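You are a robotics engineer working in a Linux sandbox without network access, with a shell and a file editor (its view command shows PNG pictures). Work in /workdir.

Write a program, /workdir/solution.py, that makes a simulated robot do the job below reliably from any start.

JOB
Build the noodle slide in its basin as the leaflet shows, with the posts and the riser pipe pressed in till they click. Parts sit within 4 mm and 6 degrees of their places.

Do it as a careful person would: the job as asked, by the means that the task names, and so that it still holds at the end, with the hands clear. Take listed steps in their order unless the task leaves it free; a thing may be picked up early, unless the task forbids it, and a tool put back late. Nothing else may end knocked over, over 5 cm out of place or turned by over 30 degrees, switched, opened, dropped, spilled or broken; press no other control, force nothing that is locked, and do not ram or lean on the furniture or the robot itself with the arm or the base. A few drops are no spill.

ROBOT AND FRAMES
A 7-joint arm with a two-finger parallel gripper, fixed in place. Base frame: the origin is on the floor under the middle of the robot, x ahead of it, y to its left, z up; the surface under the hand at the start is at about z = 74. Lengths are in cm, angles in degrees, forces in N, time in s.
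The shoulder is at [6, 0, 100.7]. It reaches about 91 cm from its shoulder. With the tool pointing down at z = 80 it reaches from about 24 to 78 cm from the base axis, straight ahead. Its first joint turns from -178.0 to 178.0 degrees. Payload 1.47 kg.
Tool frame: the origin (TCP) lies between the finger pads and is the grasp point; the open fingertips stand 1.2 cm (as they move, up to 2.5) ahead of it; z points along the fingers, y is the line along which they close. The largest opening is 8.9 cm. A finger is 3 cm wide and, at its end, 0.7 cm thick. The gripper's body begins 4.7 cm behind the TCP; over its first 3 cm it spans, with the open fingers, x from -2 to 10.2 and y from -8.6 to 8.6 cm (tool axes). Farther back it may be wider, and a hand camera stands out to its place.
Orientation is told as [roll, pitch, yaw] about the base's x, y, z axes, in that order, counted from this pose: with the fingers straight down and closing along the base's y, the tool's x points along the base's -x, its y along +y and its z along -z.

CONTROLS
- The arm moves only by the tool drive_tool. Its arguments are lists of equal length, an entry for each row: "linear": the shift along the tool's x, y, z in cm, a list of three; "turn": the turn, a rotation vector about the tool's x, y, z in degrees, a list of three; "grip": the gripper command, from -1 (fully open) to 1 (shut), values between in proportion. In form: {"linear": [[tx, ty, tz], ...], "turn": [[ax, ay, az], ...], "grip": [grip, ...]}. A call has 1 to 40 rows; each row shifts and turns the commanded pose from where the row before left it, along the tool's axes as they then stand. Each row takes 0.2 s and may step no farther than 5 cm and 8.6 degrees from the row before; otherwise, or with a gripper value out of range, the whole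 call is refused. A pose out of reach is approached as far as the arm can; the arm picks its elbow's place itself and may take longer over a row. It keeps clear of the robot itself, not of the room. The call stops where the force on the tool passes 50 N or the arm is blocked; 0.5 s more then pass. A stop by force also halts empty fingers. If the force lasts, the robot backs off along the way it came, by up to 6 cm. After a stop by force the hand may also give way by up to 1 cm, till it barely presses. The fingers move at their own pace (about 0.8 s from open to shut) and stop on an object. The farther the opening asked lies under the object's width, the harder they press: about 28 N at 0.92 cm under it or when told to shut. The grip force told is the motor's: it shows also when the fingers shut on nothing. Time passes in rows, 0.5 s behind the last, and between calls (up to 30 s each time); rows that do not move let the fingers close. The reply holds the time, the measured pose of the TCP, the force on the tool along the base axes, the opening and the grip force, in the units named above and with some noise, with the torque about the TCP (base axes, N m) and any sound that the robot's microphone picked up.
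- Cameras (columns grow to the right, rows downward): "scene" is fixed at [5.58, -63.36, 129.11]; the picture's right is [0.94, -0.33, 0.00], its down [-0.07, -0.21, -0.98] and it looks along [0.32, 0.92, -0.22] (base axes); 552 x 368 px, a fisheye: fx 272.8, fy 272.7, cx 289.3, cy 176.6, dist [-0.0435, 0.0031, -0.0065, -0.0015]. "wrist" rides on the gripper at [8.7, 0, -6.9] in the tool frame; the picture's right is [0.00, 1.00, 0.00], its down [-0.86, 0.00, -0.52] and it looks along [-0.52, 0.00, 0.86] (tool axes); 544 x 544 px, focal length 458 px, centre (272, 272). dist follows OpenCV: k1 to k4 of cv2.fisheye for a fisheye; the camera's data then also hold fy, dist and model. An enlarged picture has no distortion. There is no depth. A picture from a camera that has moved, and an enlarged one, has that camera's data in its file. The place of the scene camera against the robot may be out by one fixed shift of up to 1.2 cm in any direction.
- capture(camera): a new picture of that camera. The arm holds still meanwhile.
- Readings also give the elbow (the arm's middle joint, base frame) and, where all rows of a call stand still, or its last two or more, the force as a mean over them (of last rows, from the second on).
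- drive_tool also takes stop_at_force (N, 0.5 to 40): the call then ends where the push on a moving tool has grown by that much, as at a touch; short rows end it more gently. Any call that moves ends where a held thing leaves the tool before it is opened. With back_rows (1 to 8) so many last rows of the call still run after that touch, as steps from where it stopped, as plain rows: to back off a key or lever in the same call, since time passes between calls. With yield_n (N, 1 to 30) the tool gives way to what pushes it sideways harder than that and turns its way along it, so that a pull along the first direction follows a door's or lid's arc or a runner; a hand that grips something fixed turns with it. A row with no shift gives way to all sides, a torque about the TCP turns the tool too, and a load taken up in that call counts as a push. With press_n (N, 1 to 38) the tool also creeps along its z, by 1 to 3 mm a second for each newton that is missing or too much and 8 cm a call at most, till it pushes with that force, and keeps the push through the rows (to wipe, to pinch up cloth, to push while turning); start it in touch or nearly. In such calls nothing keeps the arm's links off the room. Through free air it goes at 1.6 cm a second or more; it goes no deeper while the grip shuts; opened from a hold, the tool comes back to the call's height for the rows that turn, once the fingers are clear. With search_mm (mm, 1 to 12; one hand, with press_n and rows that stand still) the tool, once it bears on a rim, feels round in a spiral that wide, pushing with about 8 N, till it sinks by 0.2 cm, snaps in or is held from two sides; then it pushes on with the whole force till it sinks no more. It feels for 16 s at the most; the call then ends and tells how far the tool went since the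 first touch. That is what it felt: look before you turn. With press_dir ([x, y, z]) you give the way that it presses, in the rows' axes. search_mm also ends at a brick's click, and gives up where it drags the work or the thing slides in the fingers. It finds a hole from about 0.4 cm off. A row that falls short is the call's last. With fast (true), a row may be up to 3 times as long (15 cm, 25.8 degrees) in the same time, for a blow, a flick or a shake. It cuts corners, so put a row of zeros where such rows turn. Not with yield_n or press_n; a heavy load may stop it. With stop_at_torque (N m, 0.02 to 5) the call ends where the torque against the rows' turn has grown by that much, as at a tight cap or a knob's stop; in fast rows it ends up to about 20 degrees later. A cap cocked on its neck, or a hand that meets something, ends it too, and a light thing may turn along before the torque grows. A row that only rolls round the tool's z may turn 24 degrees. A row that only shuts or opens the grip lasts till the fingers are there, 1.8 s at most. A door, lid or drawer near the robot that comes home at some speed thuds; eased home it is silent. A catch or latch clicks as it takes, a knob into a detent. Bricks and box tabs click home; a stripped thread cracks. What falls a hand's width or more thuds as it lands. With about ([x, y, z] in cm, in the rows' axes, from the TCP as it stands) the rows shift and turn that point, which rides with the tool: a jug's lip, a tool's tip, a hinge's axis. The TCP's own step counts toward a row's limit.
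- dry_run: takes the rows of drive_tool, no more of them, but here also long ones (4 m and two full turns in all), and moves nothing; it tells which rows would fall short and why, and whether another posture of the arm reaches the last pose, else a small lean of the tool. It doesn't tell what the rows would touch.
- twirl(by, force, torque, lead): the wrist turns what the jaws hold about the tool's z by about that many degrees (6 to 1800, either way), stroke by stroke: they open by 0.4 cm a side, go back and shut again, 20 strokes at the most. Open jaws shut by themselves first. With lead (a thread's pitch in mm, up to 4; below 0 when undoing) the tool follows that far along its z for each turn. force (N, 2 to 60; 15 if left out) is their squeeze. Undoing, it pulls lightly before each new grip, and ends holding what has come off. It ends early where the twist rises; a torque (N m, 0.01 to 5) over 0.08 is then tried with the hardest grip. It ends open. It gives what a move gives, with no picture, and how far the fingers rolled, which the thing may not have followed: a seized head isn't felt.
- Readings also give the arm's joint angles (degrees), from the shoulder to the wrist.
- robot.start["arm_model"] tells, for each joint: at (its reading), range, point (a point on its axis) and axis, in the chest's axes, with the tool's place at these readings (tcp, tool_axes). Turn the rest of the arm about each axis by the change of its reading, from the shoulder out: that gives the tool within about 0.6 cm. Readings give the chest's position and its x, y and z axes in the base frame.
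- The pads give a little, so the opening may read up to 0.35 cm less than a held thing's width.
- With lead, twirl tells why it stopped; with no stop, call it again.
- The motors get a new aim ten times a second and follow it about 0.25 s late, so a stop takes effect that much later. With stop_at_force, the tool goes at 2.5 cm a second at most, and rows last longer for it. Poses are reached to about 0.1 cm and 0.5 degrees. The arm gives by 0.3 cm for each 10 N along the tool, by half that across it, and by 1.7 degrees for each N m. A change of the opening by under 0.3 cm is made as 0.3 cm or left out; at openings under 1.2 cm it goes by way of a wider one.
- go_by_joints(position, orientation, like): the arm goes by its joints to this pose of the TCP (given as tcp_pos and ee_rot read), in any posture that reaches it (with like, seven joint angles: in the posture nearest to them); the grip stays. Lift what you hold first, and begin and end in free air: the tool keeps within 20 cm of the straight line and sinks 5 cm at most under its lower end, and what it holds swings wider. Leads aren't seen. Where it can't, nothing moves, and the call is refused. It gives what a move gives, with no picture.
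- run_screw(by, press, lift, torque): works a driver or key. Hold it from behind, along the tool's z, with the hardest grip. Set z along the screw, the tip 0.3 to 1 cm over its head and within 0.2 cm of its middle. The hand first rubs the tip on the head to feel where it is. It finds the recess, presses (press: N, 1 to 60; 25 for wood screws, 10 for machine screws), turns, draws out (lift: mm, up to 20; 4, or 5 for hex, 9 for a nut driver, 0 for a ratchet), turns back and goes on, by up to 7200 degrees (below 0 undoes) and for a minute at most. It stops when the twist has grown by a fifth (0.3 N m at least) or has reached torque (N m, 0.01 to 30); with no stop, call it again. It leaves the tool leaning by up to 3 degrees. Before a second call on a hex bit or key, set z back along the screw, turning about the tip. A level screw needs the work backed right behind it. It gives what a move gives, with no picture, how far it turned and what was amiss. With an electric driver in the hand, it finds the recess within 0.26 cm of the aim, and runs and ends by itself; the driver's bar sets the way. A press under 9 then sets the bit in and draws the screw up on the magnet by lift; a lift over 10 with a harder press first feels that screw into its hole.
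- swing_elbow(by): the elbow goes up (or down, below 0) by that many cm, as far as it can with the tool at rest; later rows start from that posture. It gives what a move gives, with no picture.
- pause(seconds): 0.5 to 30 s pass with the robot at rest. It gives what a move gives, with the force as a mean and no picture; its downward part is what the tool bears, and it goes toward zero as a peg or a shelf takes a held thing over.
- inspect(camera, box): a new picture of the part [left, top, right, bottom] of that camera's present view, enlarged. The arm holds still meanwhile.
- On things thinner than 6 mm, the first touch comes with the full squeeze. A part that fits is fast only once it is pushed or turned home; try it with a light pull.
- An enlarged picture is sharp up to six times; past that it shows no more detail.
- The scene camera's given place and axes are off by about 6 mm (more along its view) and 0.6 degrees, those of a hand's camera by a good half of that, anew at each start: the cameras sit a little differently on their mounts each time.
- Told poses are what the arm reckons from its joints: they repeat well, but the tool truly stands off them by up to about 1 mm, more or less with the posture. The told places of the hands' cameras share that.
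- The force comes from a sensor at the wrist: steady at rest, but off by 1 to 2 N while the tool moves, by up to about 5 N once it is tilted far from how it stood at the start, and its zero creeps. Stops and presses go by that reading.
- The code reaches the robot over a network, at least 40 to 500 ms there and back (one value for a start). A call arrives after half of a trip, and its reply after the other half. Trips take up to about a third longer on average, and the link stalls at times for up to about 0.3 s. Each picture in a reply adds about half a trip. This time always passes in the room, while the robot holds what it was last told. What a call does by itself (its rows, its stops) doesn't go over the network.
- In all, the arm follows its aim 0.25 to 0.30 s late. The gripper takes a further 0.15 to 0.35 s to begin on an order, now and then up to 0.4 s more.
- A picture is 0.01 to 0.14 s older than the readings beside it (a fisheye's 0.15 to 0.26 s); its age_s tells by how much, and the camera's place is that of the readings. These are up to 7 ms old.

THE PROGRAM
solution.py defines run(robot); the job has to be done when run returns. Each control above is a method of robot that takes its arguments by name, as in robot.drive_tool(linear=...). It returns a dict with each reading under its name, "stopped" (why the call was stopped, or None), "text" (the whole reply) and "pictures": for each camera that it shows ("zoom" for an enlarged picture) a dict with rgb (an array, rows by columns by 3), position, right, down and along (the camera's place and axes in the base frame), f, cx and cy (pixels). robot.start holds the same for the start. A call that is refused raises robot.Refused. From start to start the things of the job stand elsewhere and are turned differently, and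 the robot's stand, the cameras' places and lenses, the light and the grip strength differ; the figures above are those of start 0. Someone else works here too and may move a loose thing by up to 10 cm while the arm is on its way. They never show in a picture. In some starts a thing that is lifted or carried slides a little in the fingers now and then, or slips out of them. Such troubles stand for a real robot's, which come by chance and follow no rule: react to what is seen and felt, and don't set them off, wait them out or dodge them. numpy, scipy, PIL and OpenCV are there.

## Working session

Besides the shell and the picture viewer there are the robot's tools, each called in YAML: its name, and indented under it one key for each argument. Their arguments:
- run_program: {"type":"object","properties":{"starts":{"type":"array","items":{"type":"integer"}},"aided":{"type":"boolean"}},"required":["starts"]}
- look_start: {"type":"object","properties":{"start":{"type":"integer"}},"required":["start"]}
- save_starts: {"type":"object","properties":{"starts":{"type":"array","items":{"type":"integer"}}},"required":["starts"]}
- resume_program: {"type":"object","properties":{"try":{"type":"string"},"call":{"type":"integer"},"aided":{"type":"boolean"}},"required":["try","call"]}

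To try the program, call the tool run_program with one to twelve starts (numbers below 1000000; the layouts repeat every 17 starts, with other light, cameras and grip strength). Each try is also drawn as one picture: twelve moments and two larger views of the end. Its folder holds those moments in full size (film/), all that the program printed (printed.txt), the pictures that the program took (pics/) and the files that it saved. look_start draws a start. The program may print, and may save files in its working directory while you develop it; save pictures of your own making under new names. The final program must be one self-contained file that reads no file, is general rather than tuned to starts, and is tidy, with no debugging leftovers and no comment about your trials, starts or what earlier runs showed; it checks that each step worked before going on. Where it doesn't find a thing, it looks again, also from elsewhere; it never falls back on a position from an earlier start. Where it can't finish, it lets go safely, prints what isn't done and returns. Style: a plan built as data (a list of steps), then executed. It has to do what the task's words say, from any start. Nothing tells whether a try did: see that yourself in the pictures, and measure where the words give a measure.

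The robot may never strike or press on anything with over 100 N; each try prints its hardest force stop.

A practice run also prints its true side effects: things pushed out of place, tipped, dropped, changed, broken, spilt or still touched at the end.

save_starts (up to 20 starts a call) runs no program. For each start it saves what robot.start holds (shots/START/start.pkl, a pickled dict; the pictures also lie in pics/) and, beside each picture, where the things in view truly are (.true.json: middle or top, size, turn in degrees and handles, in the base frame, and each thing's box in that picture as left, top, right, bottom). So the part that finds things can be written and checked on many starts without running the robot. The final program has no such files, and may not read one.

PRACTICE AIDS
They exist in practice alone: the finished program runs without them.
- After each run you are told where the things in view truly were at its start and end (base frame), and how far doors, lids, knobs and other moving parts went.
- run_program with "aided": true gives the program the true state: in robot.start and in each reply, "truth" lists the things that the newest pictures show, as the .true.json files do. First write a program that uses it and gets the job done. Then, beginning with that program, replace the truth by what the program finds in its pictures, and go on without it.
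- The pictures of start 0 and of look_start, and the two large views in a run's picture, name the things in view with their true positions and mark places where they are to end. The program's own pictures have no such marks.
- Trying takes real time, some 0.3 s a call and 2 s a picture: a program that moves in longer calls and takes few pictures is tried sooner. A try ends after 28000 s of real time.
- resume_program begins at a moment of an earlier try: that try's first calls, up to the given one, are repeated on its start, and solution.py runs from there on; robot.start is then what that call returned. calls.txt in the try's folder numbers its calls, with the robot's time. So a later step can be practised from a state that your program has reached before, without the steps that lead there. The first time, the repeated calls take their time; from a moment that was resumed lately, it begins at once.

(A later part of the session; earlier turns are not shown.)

View /workdir/runs/042_start58/film.png

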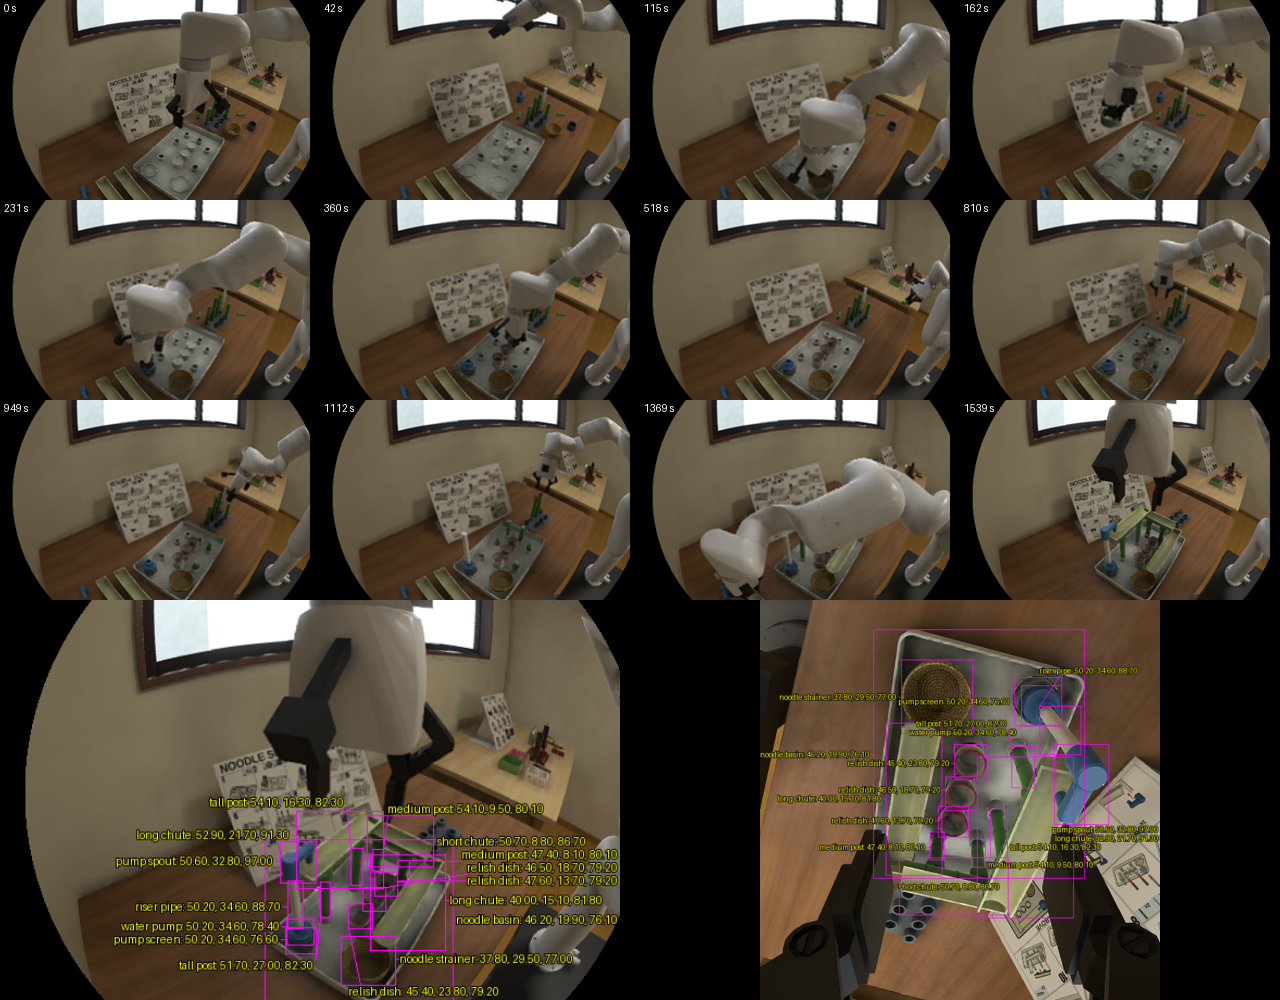

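run_program:
  starts: [64,65,66,67,68,69]
  aided: false

```text
start 64: the program ran to its end; ended at 1347 s after 815 calls; force stops 0; side effects: none; picture: runs/043_start64/film.png
truly, at the start (base frame, cm): noodle basin middle [44.4, 15.9, 76.1], turned -91.0 degrees; long chute middle [49.1, 39.8, 76.7], turned 176.0 degrees; short chute middle [44.5, 66.0, 76.5], turned 175.0 degrees; long chute middle [45.3, 48.8, 76.7], turned -178.0 degrees; relish dish middle [38.8, 56.8, 75.6], turned 115.0 degrees; relish dish middle [25.0, 23.6, 75.6], turned -111.0 degrees; relish dish middle [27.9, 45.1, 75.6], turned 1.0 degrees; pump screen middle [59.2, -35.5, 75.8], turned 62.0 degrees; water pump middle [30.9, -25.3, 77.6], turned 62.0 degrees; pump spout middle [30.0, 61.9, 75.8], turned -101.0 degrees; noodle strainer middle [31.0, -15.7, 76.2], turned -4.0 degrees; short post middle [59.8, -5.4, 75.4], turned 73.0 degrees; short post middle [28.0, -4.2, 75.0], turned -15.0 degrees; medium post middle [48.0, -19.4, 80.0], turned -108.0 degrees; medium post middle [56.9, -9.2, 80.0], turned -108.0 degrees; tall post middle [55.3, -13.9, 82.3], turned -108.0 degrees
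truly, at the end (base frame, cm): noodle basin middle [44.5, 15.9, 76.1], turned -90.0 degrees; long chute middle [37.4, 12.6, 81.8], turned 90.0 degrees; short chute middle [46.5, 4.1, 86.7], turned 180.0 degrees; long chute middle [51.5, 16.2, 91.3], turned -90.0 degrees; relish dish middle [44.4, 14.8, 79.2], turned 112.0 degrees; relish dish middle [44.5, 20.0, 79.2], turned -169.0 degrees; relish dish middle [44.4, 9.6, 79.2], turned 34.0 degrees; pump screen middle [51.6, 29.4, 76.6], turned 179.0 degrees; water pump middle [51.6, 29.4, 78.4], turned 141.0 degrees; pump spout middle [51.5, 27.5, 97.0], turned -93.0 degrees; noodle strainer middle [38.4, 27.2, 77.0], turned 148.0 degrees; medium post middle [49.9, 4.1, 80.1], turned -114.0 degrees; medium post middle [43.1, 4.1, 80.1], turned -156.0 degrees; tall post middle [51.4, 10.7, 82.3], turned -30.0 degrees; tall post middle [51.5, 21.7, 82.3], turned -49.0 degrees; riser pipe middle [51.6, 29.4, 88.7], turned 23.0 degrees
Trying again: the screen is not where it was.
Trying again: the short post does not click.
The noodle slide is built.

start 65: the program ran to its end; ended at 1190 s after 669 calls; force stops 0; side effects: none; picture: runs/043_start65/film.png
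truly, at the start (base frame, cm): noodle basin middle [40.1, 4.1, 76.1], turned 87.0 degrees; long chute middle [45.3, 29.1, 76.7], turned -173.0 degrees; short chute middle [70.3, 41.4, 76.5], turned -5.0 degrees; long chute middle [48.2, 38.7, 76.7], turned 179.0 degrees; relish dish middle [25.5, 29.7, 75.6], turned 71.0 degrees; relish dish middle [25.8, 37.7, 75.6], turned 19.0 degrees; relish dish middle [40.0, 50.7, 75.6], turned 158.0 degrees; pump screen middle [35.6, -34.2, 75.8], turned 131.0 degrees; water pump middle [25.8, -33.8, 77.6], turned -81.0 degrees; pump spout middle [28.7, 55.7, 75.8], turned 161.0 degrees; noodle strainer middle [32.9, -22.4, 76.2], turned -63.0 degrees; short post middle [55.2, -36.5, 75.5], turned 17.0 degrees; short post middle [59.5, -9.9, 75.0], turned 152.0 degrees; medium post middle [46.5, -33.8, 80.0], turned -103.0 degrees; medium post middle [54.4, -22.7, 80.0], turned -103.0 degrees; tall post middle [53.2, -27.6, 82.3], turned -103.0 degrees
truly, at the end (base frame, cm): noodle basin middle [40.0, 4.0, 76.1], turned 87.0 degrees; long chute middle [47.1, 7.0, 81.8], turned -93.0 degrees; short chute middle [38.6, 16.0, 86.7], turned -3.0 degrees; long chute middle [33.0, 4.1, 91.3], turned 87.0 degrees; relish dish middle [39.7, 0.2, 79.2], turned -18.0 degrees; relish dish middle [40.1, 5.3, 79.2], turned 18.0 degrees; relish dish middle [40.4, 10.5, 79.2], turned 170.0 degrees; pump screen middle [32.1, -9.0, 76.6], turned 59.0 degrees; water pump middle [32.0, -9.0, 78.4], turned -34.0 degrees; pump spout middle [32.2, -7.1, 97.0], turned 85.0 degrees; noodle strainer middle [45.6, -7.5, 77.0], turned -92.0 degrees; medium post middle [35.2, 16.1, 80.1], turned -69.0 degrees; medium post middle [42.0, 15.7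, 80.1], turned -142.0 degrees; tall post middle [32.7, -1.3, 82.3], turned 48.0 degrees; riser pipe middle [32.0, -9.0, 88.7], turned -19.0 degrees
Trying again: the strainer is not where it was.
The noodle slide is built.

start 66: the program ran to its end; ended at 1433 s after 896 calls; force stops 0; side effects: none; picture: runs/043_start66/film.png
truly, at the start (base frame, cm): noodle basin middle [51.1, 20.3, 76.1], turned -94.0 degrees; long chute middle [55.7, 44.8, 76.7], turned 171.0 degrees; short chute middle [51.3, 72.3, 76.5], turned -133.0 degrees; long chute middle [50.7, 52.5, 76.7], turned 180.0 degrees; relish dish middle [33.7, 67.5, 75.6], turned -118.0 degrees; relish dish middle [34.4, 46.9, 75.6], turned 3.0 degrees; relish dish middle [31.1, 31.2, 75.6], turned -96.0 degrees; pump screen middle [35.1, -19.3, 75.8], turned 5.0 degrees; water pump middle [39.6, -28.5, 77.6], turned 123.0 degrees; pump spout middle [33.6, 55.4, 75.8], turned -59.0 degrees; noodle strainer middle [40.5, -5.6, 76.2], turned -91.0 degrees; short post middle [31.3, 21.3, 75.0], turned -52.0 degrees; short post middle [64.4, -11.3, 75.0], turned 146.0 degrees; medium post middle [50.7, -18.7, 80.0], turned -99.0 degrees; medium post middle [57.7, -7.1, 80.0], turned -99.0 degrees; tall post middle [57.0, -12.1, 82.3], turned -99.0 degrees
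truly, at the end (base frame, cm): noodle basin middle [51.1, 20.3, 76.1], turned -93.0 degrees; long chute middle [58.1, 20.2, 91.3], turned -94.0 degrees; short chute middle [52.4, 8.4, 86.7], turned 177.0 degrees; long chute middle [43.9, 17.5, 81.8], turned 86.0 degrees; relish dish middle [50.7, 13.9, 79.2], turned -109.0 degrees; relish dish middle [51.3, 24.3, 79.2], turned 33.0 degrees; relish dish middle [51.0, 19.1, 79.2], turned -62.0 degrees; pump screen middle [58.9, 33.4, 76.6], turned 120.0 degrees; water pump middle [58.9, 33.4, 78.4], turned -155.0 degrees; pump spout middle [58.8, 31.5, 97.0], turned -94.0 degrees; noodle strainer middle [45.6, 31.9, 77.0], turned -4.0 degrees; medium post middle [55.9, 8.2, 80.1], turned -107.0 degrees; medium post middle [49.1, 8.6, 80.1], turned -160.0 degrees; tall post middle [57.8, 14.7, 82.3], turned -38.0 degrees; tall post middle [58.4, 25.7, 82.3], turned -56.0 degrees; riser pipe middle [58.9, 33.4, 88.7], turned 10.0 degrees
Trying again: the short post does not click.
Trying again: the short post does not click.
Trying again: it slipped out of the fingers.
The noodle slide is built.

start 67: the program ran to its end; ended at 1386 s after 784 calls; force stops 0; side effects: none; picture: runs/043_start67/film.png
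truly, at the start (base frame, cm): noodle basin middle [50.2, 4.9, 76.1], turned -90.0 degrees; long chute middle [53.1, 31.0, 76.7], turned -174.0 degrees; short chute middle [63.0, 54.0, 76.5], turned 146.0 degrees; long chute middle [51.0, 42.5, 76.7], turned 179.0 degrees; relish dish middle [48.3, 58.2, 75.6], turned -127.0 degrees; relish dish middle [30.8, 19.0, 75.6], turned -82.0 degrees; relish dish middle [31.3, 29.5, 75.6], turned 27.0 degrees; pump screen middle [39.9, -46.1, 75.8], turned -140.0 degrees; water pump middle [32.8, -29.6, 77.6], turned 82.0 degrees; pump spout middle [31.9, 42.3, 75.8], turned -116.0 degrees; noodle strainer middle [33.0, -20.1, 76.2], turned -94.0 degrees; short post middle [43.9, -32.8, 75.0], turned -161.0 degrees; short post middle [60.8, -29.1, 75.4], turned 55.0 degrees; medium post middle [51.8, -32.3, 80.0], turned -84.0 degrees; medium post middle [55.5, -19.3, 80.0], turned -84.0 degrees; tall post middle [56.1, -24.2, 82.3], turned -84.0 degrees
truly, at the end (base frame, cm): noodle basin middle [50.2, 4.9, 76.1], turned -90.0 degrees; long chute middle [43.2, 1.5, 81.8], turned 91.0 degrees; short chute middle [52.4, -6.9, 86.7], turned -180.0 degrees; long chute middle [57.2, 5.3, 91.3], turned -90.0 degrees; relish dish middle [50.3, -1.6, 79.2], turned 7.0 degrees; relish dish middle [50.2, 8.8, 79.2], turned -131.0 degrees; relish dish middle [50.2, 3.7, 79.2], turned 65.0 degrees; pump screen middle [57.1, 18.4, 76.6], turned -124.0 degrees; water pump middle [57.1, 18.4, 78.4], turned 152.0 degrees; pump spout middle [57.1, 16.5, 97.0], turned -89.0 degrees; noodle strainer middle [43.9, 16.1, 77.0], turned 59.0 degrees; medium post middle [55.8, -6.9, 80.1], turned 62.0 degrees; medium post middle [49.0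, -6.9, 80.1], turned 170.0 degrees; tall post middle [57.2, -0.3, 82.3], turned -8.0 degrees; tall post middle [57.2, 10.7, 82.3], turned -54.0 degrees; riser pipe middle [57.1, 18.4, 88.7], turned 4.0 degrees
Trying again: it slipped out of the fingers.
Trying again: it slipped out of the fingers.
Trying again: the short chute is not where it was.
The noodle slide is built.

start 68: the program ran to its end; ended at 1329 s after 645 calls; force stops 0; side effects: none; picture: runs/043_start68/film.png
truly, at the start (base frame, cm): noodle basin middle [47.8, -0.1, 76.1], turned -171.0 degrees; long chute middle [34.0, 54.3, 76.7], turned -98.0 degrees; short chute middle [69.4, 38.0, 76.5], turned 26.0 degrees; long chute middle [60.2, 52.2, 76.7], turned 1.0 degrees; relish dish middle [33.9, 36.3, 75.6], turned 174.0 degrees; relish dish middle [59.3, 24.9, 75.6], turned 68.0 degrees; relish dish middle [41.6, 32.2, 75.6], turned 61.0 degrees; pump screen middle [34.5, -40.8, 75.8], turned 75.0 degrees; water pump middle [47.1, -32.5, 77.6], turned 145.0 degrees; pump spout middle [39.9, 21.0, 75.8], turned -73.0 degrees; noodle strainer middle [42.8, -22.4, 76.2], turned -85.0 degrees; short post middle [33.9, -24.9, 75.0], turned -165.0 degrees; short post middle [33.3, -32.5, 75.0], turned -41.0 degrees; medium post middle [60.7, -35.5, 80.0], turned -77.0 degrees; medium post middle [63.1, -22.2, 80.0], turned -77.0 degrees; tall post middle [64.2, -27.1, 82.3], turned -77.0 degrees
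truly, at the end (base frame, cm): noodle basin middle [47.7, -0.1, 76.1], turned -171.0 degrees; long chute middle [43.3, 6.3, 81.8], turned 9.0 degrees; short chute middle [36.3, -4.0, 86.7], turned 99.0 degrees; long chute middle [49.1, -6.9, 91.3], turned -171.0 degrees; relish dish middle [41.4, -1.0, 79.2], turned 120.0 degrees; relish dish middle [51.6, 0.4, 79.2], turned 61.0 degrees; relish dish middle [46.5, -0.3, 79.2], turned 75.0 degrees; pump screen middle [62.0, -5.0, 76.6], turned 146.0 degrees; water pump middle [62.0, -4.9, 78.4], turned 177.0 degrees; pump spout middle [60.1, -5.3, 97.0], turned -170.0 degrees; noodle strainer middle [57.7, 7.7, 77.0], turned -161.0 degrees; short post middle [48.8, 7.1, 77.6], turned -174.0 degrees; short post middle [37.9, 5.5, 77.6], turned 99.0 degrees; medium post middle [36.8, -7.3, 80.1], turned 111.0 degrees; medium post middle [35.8, -0.6, 80.1], turned 142.0 degrees; tall post middle [54.4, -6.2, 82.3], turned -42.0 degrees
Trying again: things are not where they were.
The noodle slide is built.

start 69: the program ran to its end; ended at 1374 s after 815 calls; force stops 0; side effects: none; picture: runs/043_start69/film.png
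truly, at the start (base frame, cm): noodle basin middle [41.7, 5.0, 76.1], turned -90.0 degrees; long chute middle [65.2, 28.8, 76.7], turned 1.0 degrees; short chute middle [30.4, 49.7, 76.5], turned 150.0 degrees; long chute middle [46.6, 38.0, 76.7], turned -172.0 degrees; relish dish middle [29.7, 31.7, 75.6], turned 68.0 degrees; relish dish middle [48.6, 29.8, 75.6], turned 166.0 degrees; relish dish middle [23.0, 6.0, 75.6], turned -141.0 degrees; pump screen middle [28.1, -38.4, 75.8], turned -121.0 degrees; water pump middle [25.0, -27.2, 77.6], turned -9.0 degrees; pump spout middle [57.7, 55.4, 75.8], turned -51.0 degrees; noodle strainer middle [38.6, -25.8, 76.2], turned -90.0 degrees; short post middle [31.2, -17.1, 75.0], turned 54.0 degrees; short post middle [26.6, -10.0, 75.0], turned -38.0 degrees; medium post middle [54.9, -35.8, 80.0], turned -65.0 degrees; medium post middle [54.3, -22.3, 80.0], turned -65.0 degrees; tall post middle [56.4, -26.8, 82.3], turned -65.0 degrees
truly, at the end (base frame, cm): noodle basin middle [41.7, 5.0, 76.1], turned -90.0 degrees; long chute middle [34.7, 1.7, 81.8], turned 90.0 degrees; short chute middle [43.9, -6.8, 86.7], turned -180.0 degrees; long chute middle [48.7, 5.3, 91.3], turned -90.0 degrees; relish dish middle [41.7, 8.9, 79.2], turned -14.0 degrees; relish dish middle [41.8, -1.4, 79.2], turned 61.0 degrees; relish dish middle [41.7, 3.8, 79.2], turned -53.0 degrees; pump screen middle [48.7, 18.5, 76.6], turned 19.0 degrees; water pump middle [48.7, 18.5, 78.4], turned 71.0 degrees; pump spout middle [48.8, 16.6, 97.0], turned -89.0 degrees; noodle strainer middle [35.6, 16.3, 77.0], turned 26.0 degrees; medium post middle [47.3, -6.8, 80.1], turned 68.0 degrees; medium post middle [40.5, -6.8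, 80.1], turned -179.0 degrees; tall post middle [48.7, 10.8, 82.3], turned -91.0 degrees; tall post middle [48.7, -0.2, 82.3], turned 22.0 degrees; riser pipe middle [48.7, 18.5, 88.7], turned 28.0 degrees
Trying again: the short post does not click.
Trying again: the short post does not click.
The noodle slide is built.
```

```bash
cd /workdir; cat <<'EOF' | python dev/measure.py
64: noodle basin middle [44.5, 15.9, 76.1], turned -90.0 degrees; long chute middle [37.4, 12.6, 81.8], turned 90.0 degrees; short chute middle [46.5, 4.1, 86.7], turned 180.0 degrees; long chute middle [51.5, 16.2, 91.3], turned -90.0 degrees; relish dish middle [44.4, 14.8, 79.2], turned 112.0 degrees; relish dish middle [44.5, 20.0, 79.2], turned -169.0 degrees; relish dish middle [44.4, 9.6, 79.2], turned 34.0 degrees; pump screen middle [51.6, 29.4, 76.6], turned 179.0 degrees; water pump middle [51.6, 29.4, 78.4], turned 141.0 degrees; pump spout middle [51.5, 27.5, 97.0], turned -93.0 degrees; noodle strainer middle [38.4, 27.2, 77.0], turned 148.0 degrees; medium post middle [49.9, 4.1, 80.1], turned -114.0 degrees; medium post middle [43.1, 4.1, 80.1], turned -156.0 degrees; tall post middle [51.4, 10.7, 82.3], turned -30.0 degrees; tall post middle [51.5, 21.7, 82.3], turned -49.0 degrees; riser pipe middle [51.6, 29.4, 88.7], turned 23.0 degrees
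65: noodle basin middle [40.0, 4.0, 76.1], turned 87.0 degrees; long chute middle [47.1, 7.0, 81.8], turned -93.0 degrees; short chute middle [38.6, 16.0, 86.7], turned -3.0 degrees; long chute middle [33.0, 4.1, 91.3], turned 87.0 degrees; relish dish middle [39.7, 0.2, 79.2], turned -18.0 degrees; relish dish middle [40.1, 5.3, 79.2], turned 18.0 degrees; relish dish middle [40.4, 10.5, 79.2], turned 170.0 degrees; pump screen middle [32.1, -9.0, 76.6], turned 59.0 degrees; water pump middle [32.0, -9.0, 78.4], turned -34.0 degrees; pump spout middle [32.2, -7.1, 97.0], turned 85.0 degrees; noodle strainer middle [45.6, -7.5, 77.0], turned -92.0 degrees; medium post middle [35.2, 16.1, 80.1], turned -69.0 degrees; medium post middle [42.0, 15.7, 80.1], turned -142.0 degrees; tall post middle [32.7, -1.3, 82.3], turned 48.0 degrees; riser pipe middle [32.0, -9.0, 88.7], turned -19.0 degrees
66: noodle basin middle [51.1, 20.3, 76.1], turned -93.0 degrees; long chute middle [58.1, 20.2, 91.3], turned -94.0 degrees; short chute middle [52.4, 8.4, 86.7], turned 177.0 degrees; long chute middle [43.9, 17.5, 81.8], turned 86.0 degrees; relish dish middle [50.7, 13.9, 79.2], turned -109.0 degrees; relish dish middle [51.3, 24.3, 79.2], turned 33.0 degrees; relish dish middle [51.0, 19.1, 79.2], turned -62.0 degrees; pump screen middle [58.9, 33.4, 76.6], turned 120.0 degrees; water pump middle [58.9, 33.4, 78.4], turned -155.0 degrees; pump spout middle [58.8, 31.5, 97.0], turned -94.0 degrees; noodle strainer middle [45.6, 31.9, 77.0], turned -4.0 degrees; medium post middle [55.9, 8.2, 80.1], turned -107.0 degrees; medium post middle [49.1, 8.6, 80.1], turned -160.0 degrees; tall post middle [57.8, 14.7, 82.3], turned -38.0 degrees; tall post middle [58.4, 25.7, 82.3], turned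 -56.0 degrees; riser pipe middle [58.9, 33.4, 88.7], turned 10.0 degrees
67: noodle basin middle [50.2, 4.9, 76.1], turned -90.0 degrees; long chute middle [43.2, 1.5, 81.8], turned 91.0 degrees; short chute middle [52.4, -6.9, 86.7], turned -180.0 degrees; long chute middle [57.2, 5.3, 91.3], turned -90.0 degrees; relish dish middle [50.3, -1.6, 79.2], turned 7.0 degrees; relish dish middle [50.2, 8.8, 79.2], turned -131.0 degrees; relish dish middle [50.2, 3.7, 79.2], turned 65.0 degrees; pump screen middle [57.1, 18.4, 76.6], turned -124.0 degrees; water pump middle [57.1, 18.4, 78.4], turned 152.0 degrees; pump spout middle [57.1, 16.5, 97.0], turned -89.0 degrees; noodle strainer middle [43.9, 16.1, 77.0], turned 59.0 degrees; medium post middle [55.8, -6.9, 80.1], turned 62.0 degrees; medium post middle [49.0, -6.9, 80.1], turned 170.0 degrees; tall post middle [57.2, -0.3, 82.3], turned -8.0 degrees; tall post middle [57.2, 10.7, 82.3], turned -54.0 degrees; riser pipe middle [57.1, 18.4, 88.7], turned 4.0 degrees
68: noodle basin middle [47.7, -0.1, 76.1], turned -171.0 degrees; long chute middle [43.3, 6.3, 81.8], turned 9.0 degrees; short chute middle [36.3, -4.0, 86.7], turned 99.0 degrees; long chute middle [49.1, -6.9, 91.3], turned -171.0 degrees; relish dish middle [41.4, -1.0, 79.2], turned 120.0 degrees; relish dish middle [51.6, 0.4, 79.2], turned 61.0 degrees; relish dish middle [46.5, -0.3, 79.2], turned 75.0 degrees; pump screen middle [62.0, -5.0, 76.6], turned 146.0 degrees; water pump middle [62.0, -4.9, 78.4], turned 177.0 degrees; pump spout middle [60.1, -5.3, 97.0], turned -170.0 degrees; noodle strainer middle [57.7, 7.7, 77.0], turned -161.0 degrees; short post middle [48.8, 7.1, 77.6], turned -174.0 degrees; short post middle [37.9, 5.5, 77.6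], turned 99.0 degrees; medium post middle [36.8, -7.3, 80.1], turned 111.0 degrees; medium post middle [35.8, -0.6, 80.1], turned 142.0 degrees; tall post middle [54.4, -6.2, 82.3], turned -42.0 degrees
69: noodle basin middle [41.7, 5.0, 76.1], turned -90.0 degrees; long chute middle [34.7, 1.7, 81.8], turned 90.0 degrees; short chute middle [43.9, -6.8, 86.7], turned -180.0 degrees; long chute middle [48.7, 5.3, 91.3], turned -90.0 degrees; relish dish middle [41.7, 8.9, 79.2], turned -14.0 degrees; relish dish middle [41.8, -1.4, 79.2], turned 61.0 degrees; relish dish middle [41.7, 3.8, 79.2], turned -53.0 degrees; pump screen middle [48.7, 18.5, 76.6], turned 19.0 degrees; water pump middle [48.7, 18.5, 78.4], turned 71.0 degrees; pump spout middle [48.8, 16.6, 97.0], turned -89.0 degrees; noodle strainer middle [35.6, 16.3, 77.0], turned 26.0 degrees; medium post middle [47.3, -6.8, 80.1], turned 68.0 degrees; medium post middle [40.5, -6.8, 80.1], turned -179.0 degrees; tall post middle [48.7, 10.8, 82.3], turned -91.0 degrees; tall post middle [48.7, -0.2, 82.3], turned 22.0 degrees; riser pipe middle [48.7, 18.5, 88.7], turned 28.0 degrees
EOF
ls runs/043_start65 runs/043_start65/film; head -c 1500 runs/042_start58/calls.txt; python - <<'EOF'
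from PIL import Image
import glob
ims=[]
for s in range(58,70):
    f=glob.glob(f'/workdir/runs/04[23]_start{s}/film.png')[0]
    im=Image.open(f); ims.append(im.crop((740,600,1180,1000)))
W=Image.new('RGB',(440*4,400*3))
for i,im in enumerate(ims): W.paste(im,(440*(i%4),400*(i//4)))
W.save('/workdir/dev/ends_58_69.png')
EOF
```

```text
64: 15 parts; worst 0.26 cm (spout), 3 deg
65: 14 parts; worst 0.30 cm (spout), 2 deg
66: 15 parts; worst 0.25 cm (spout), 0 deg
67: 15 parts; worst 0.27 cm (spout), 1 deg
68: 15 parts; worst 0.31 cm (spout), 2 deg
69: 15 parts; worst 0.27 cm (spout), 1 deg
runs/043_start65:
calls.txt
film
film.png
pics
printed.txt
solution.py

runs/043_start65/film:
00_0s.png
01_36s.png
02_102s.png
03_134s.png
04_191s.png
05_267s.png
06_373s.png
07_533s.png
08_737s.png
09_874s.png
10_1029s.png
11_1190s.png
1 1.0 s drive_tool
2 4.8 s go_by_joints
3 6.6 s go_by_joints
4 8.9 s go_by_joints
5 10.6 s drive_tool
6 10.8 s capture
7 12.1 s go_by_joints
8 13.1 s drive_tool
9 13.2 s capture
10 14.9 s go_by_joints
11 15.9 s drive_tool
12 16.0 s capture
13 17.6 s go_by_joints
14 18.5 s drive_tool
15 18.6 s capture
16 20.4 s go_by_joints
17 21.9 s go_by_joints
18 22.7 s drive_tool
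19 22.9 s capture
20 24.2 s go_by_joints
21 25.1 s drive_tool
22 25.2 s capture
23 27.2 s go_by_joints
24 28.2 s drive_tool
25 28.3 s capture
26 30.8 s go_by_joints
27 32.5 s drive_tool
28 32.6 s capture
29 42.3 s go_by_joints
30 43.2 s drive_tool
31 43.4 s capture
32 46.4 s go_by_joints
33 48.6 s go_by_joints
34 49.4 s drive_tool
35 49.6 s capture
36 52.5 s go_by_joints
37 53.4 s drive_tool
38 53.6 s capture
39 56.5 s go_by_joints
40 57.4 s drive_tool
41 57.6 s capture
42 83.9 s go_by_joints
43 84.8 s drive_tool
44 84.9 s capture
45 87.7 s drive_tool
46 90.2 s go_by_joints
47 92.4 s drive_tool
48 92.5 s capture
49 95.4 s drive_tool
50 96.3 s drive_tool
51 97.2 s drive_tool
52 98.8 s drive_tool
53 100.5 s drive_tool
54 101.7 s drive_tool
55 102.9 s go_by_joints
56 104.1 s go_by_joints
57 105.3 s go_by_joints
58 106.6 s go_by_joints
59 107.7 s go_by_joints
60 108.9 s go_by_joints
61 110.2 s go_by_joints
62 110.3 s capture
63 114.7 s drive_tool
64 114.9 s capture
65 116.3 s drive_tool
66 117.4 s drive_tool
67 118.3 s drive_tool
68 121.8 s drive_tool
69 123.2 s drive_tool
70 125.1 s drive_tool
71 125.3 s capture
72 1
```

View /workdir/dev/ends_58_69.png

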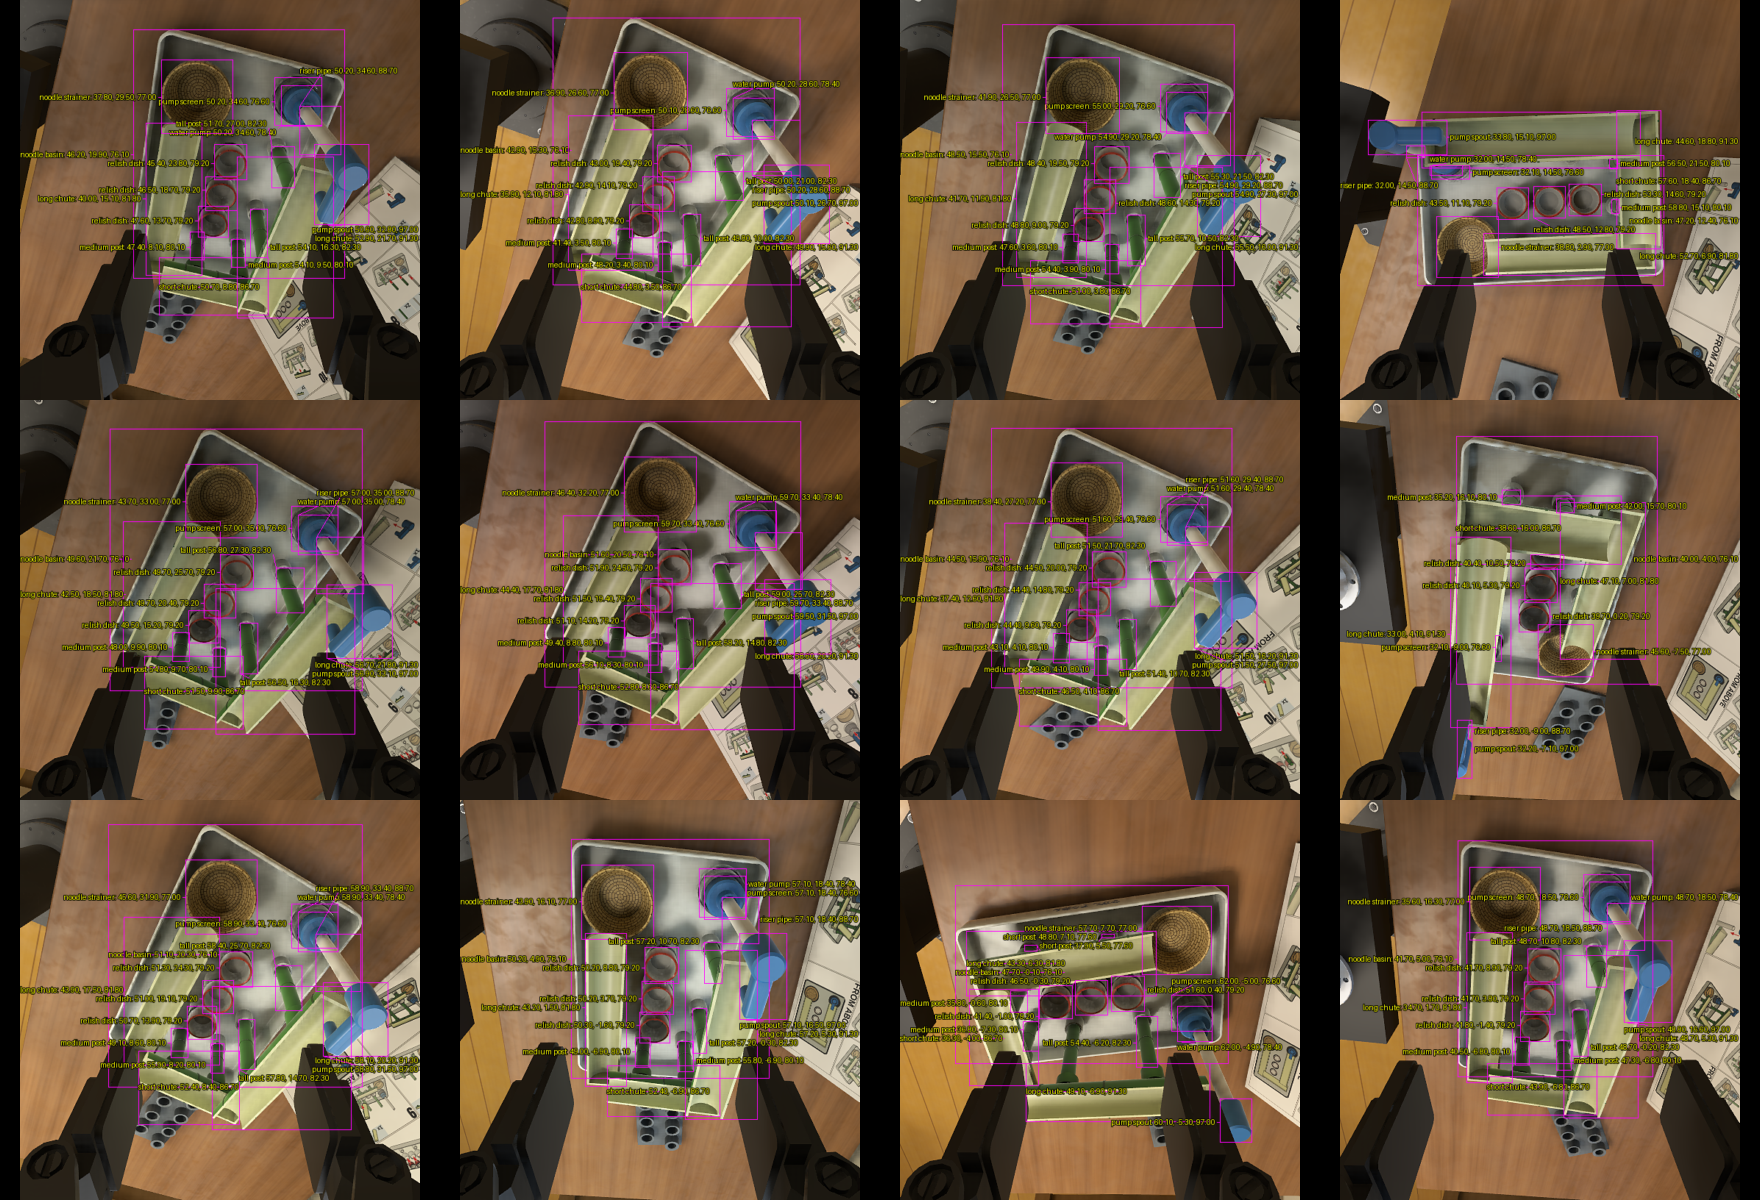

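```bash
cd /workdir; cmp solution.py runs/043_start69/solution.py && cmp solution.py runs/042_start58/solution.py && echo identical; grep -nE "\bopen\(|pickle|np\.load|imread|imwrite|truth|\.save" solution.py; grep -nE "^(import|from) " solution.py; cat runs/04[23]_start*/printed.txt | sort | uniq -c | sort -rn; grep -l "slipped" runs/04[23]_start*/printed.txt | wc -l; grep -l "does not click" runs/04[23]_start*/printed.txt | wc -l
```

```text
identical
5:import re
6:from collections import Counter
7:from dataclasses import dataclass, field
8:from functools import lru_cache
9:from itertools import cycle, product
11:import cv2
12:import numpy as np
13:from scipy.optimize import least_squares
14:from scipy.spatial import cKDTree
15:from scipy.spatial.transform import Rotation
     14 Trying again: the short post does not click.
     12 The noodle slide is built.
      9 Trying again: it slipped out of the fingers.
      1 Trying again: things are not where they were.
      1 Trying again: there is no clear way.
      1 Trying again: the strainer is not where it was.
      1 Trying again: the short chute is not where it was.
      1 Trying again: the screen is not where it was.
      1 Trying again: the screen is not seen in the fingers.
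6
9
```

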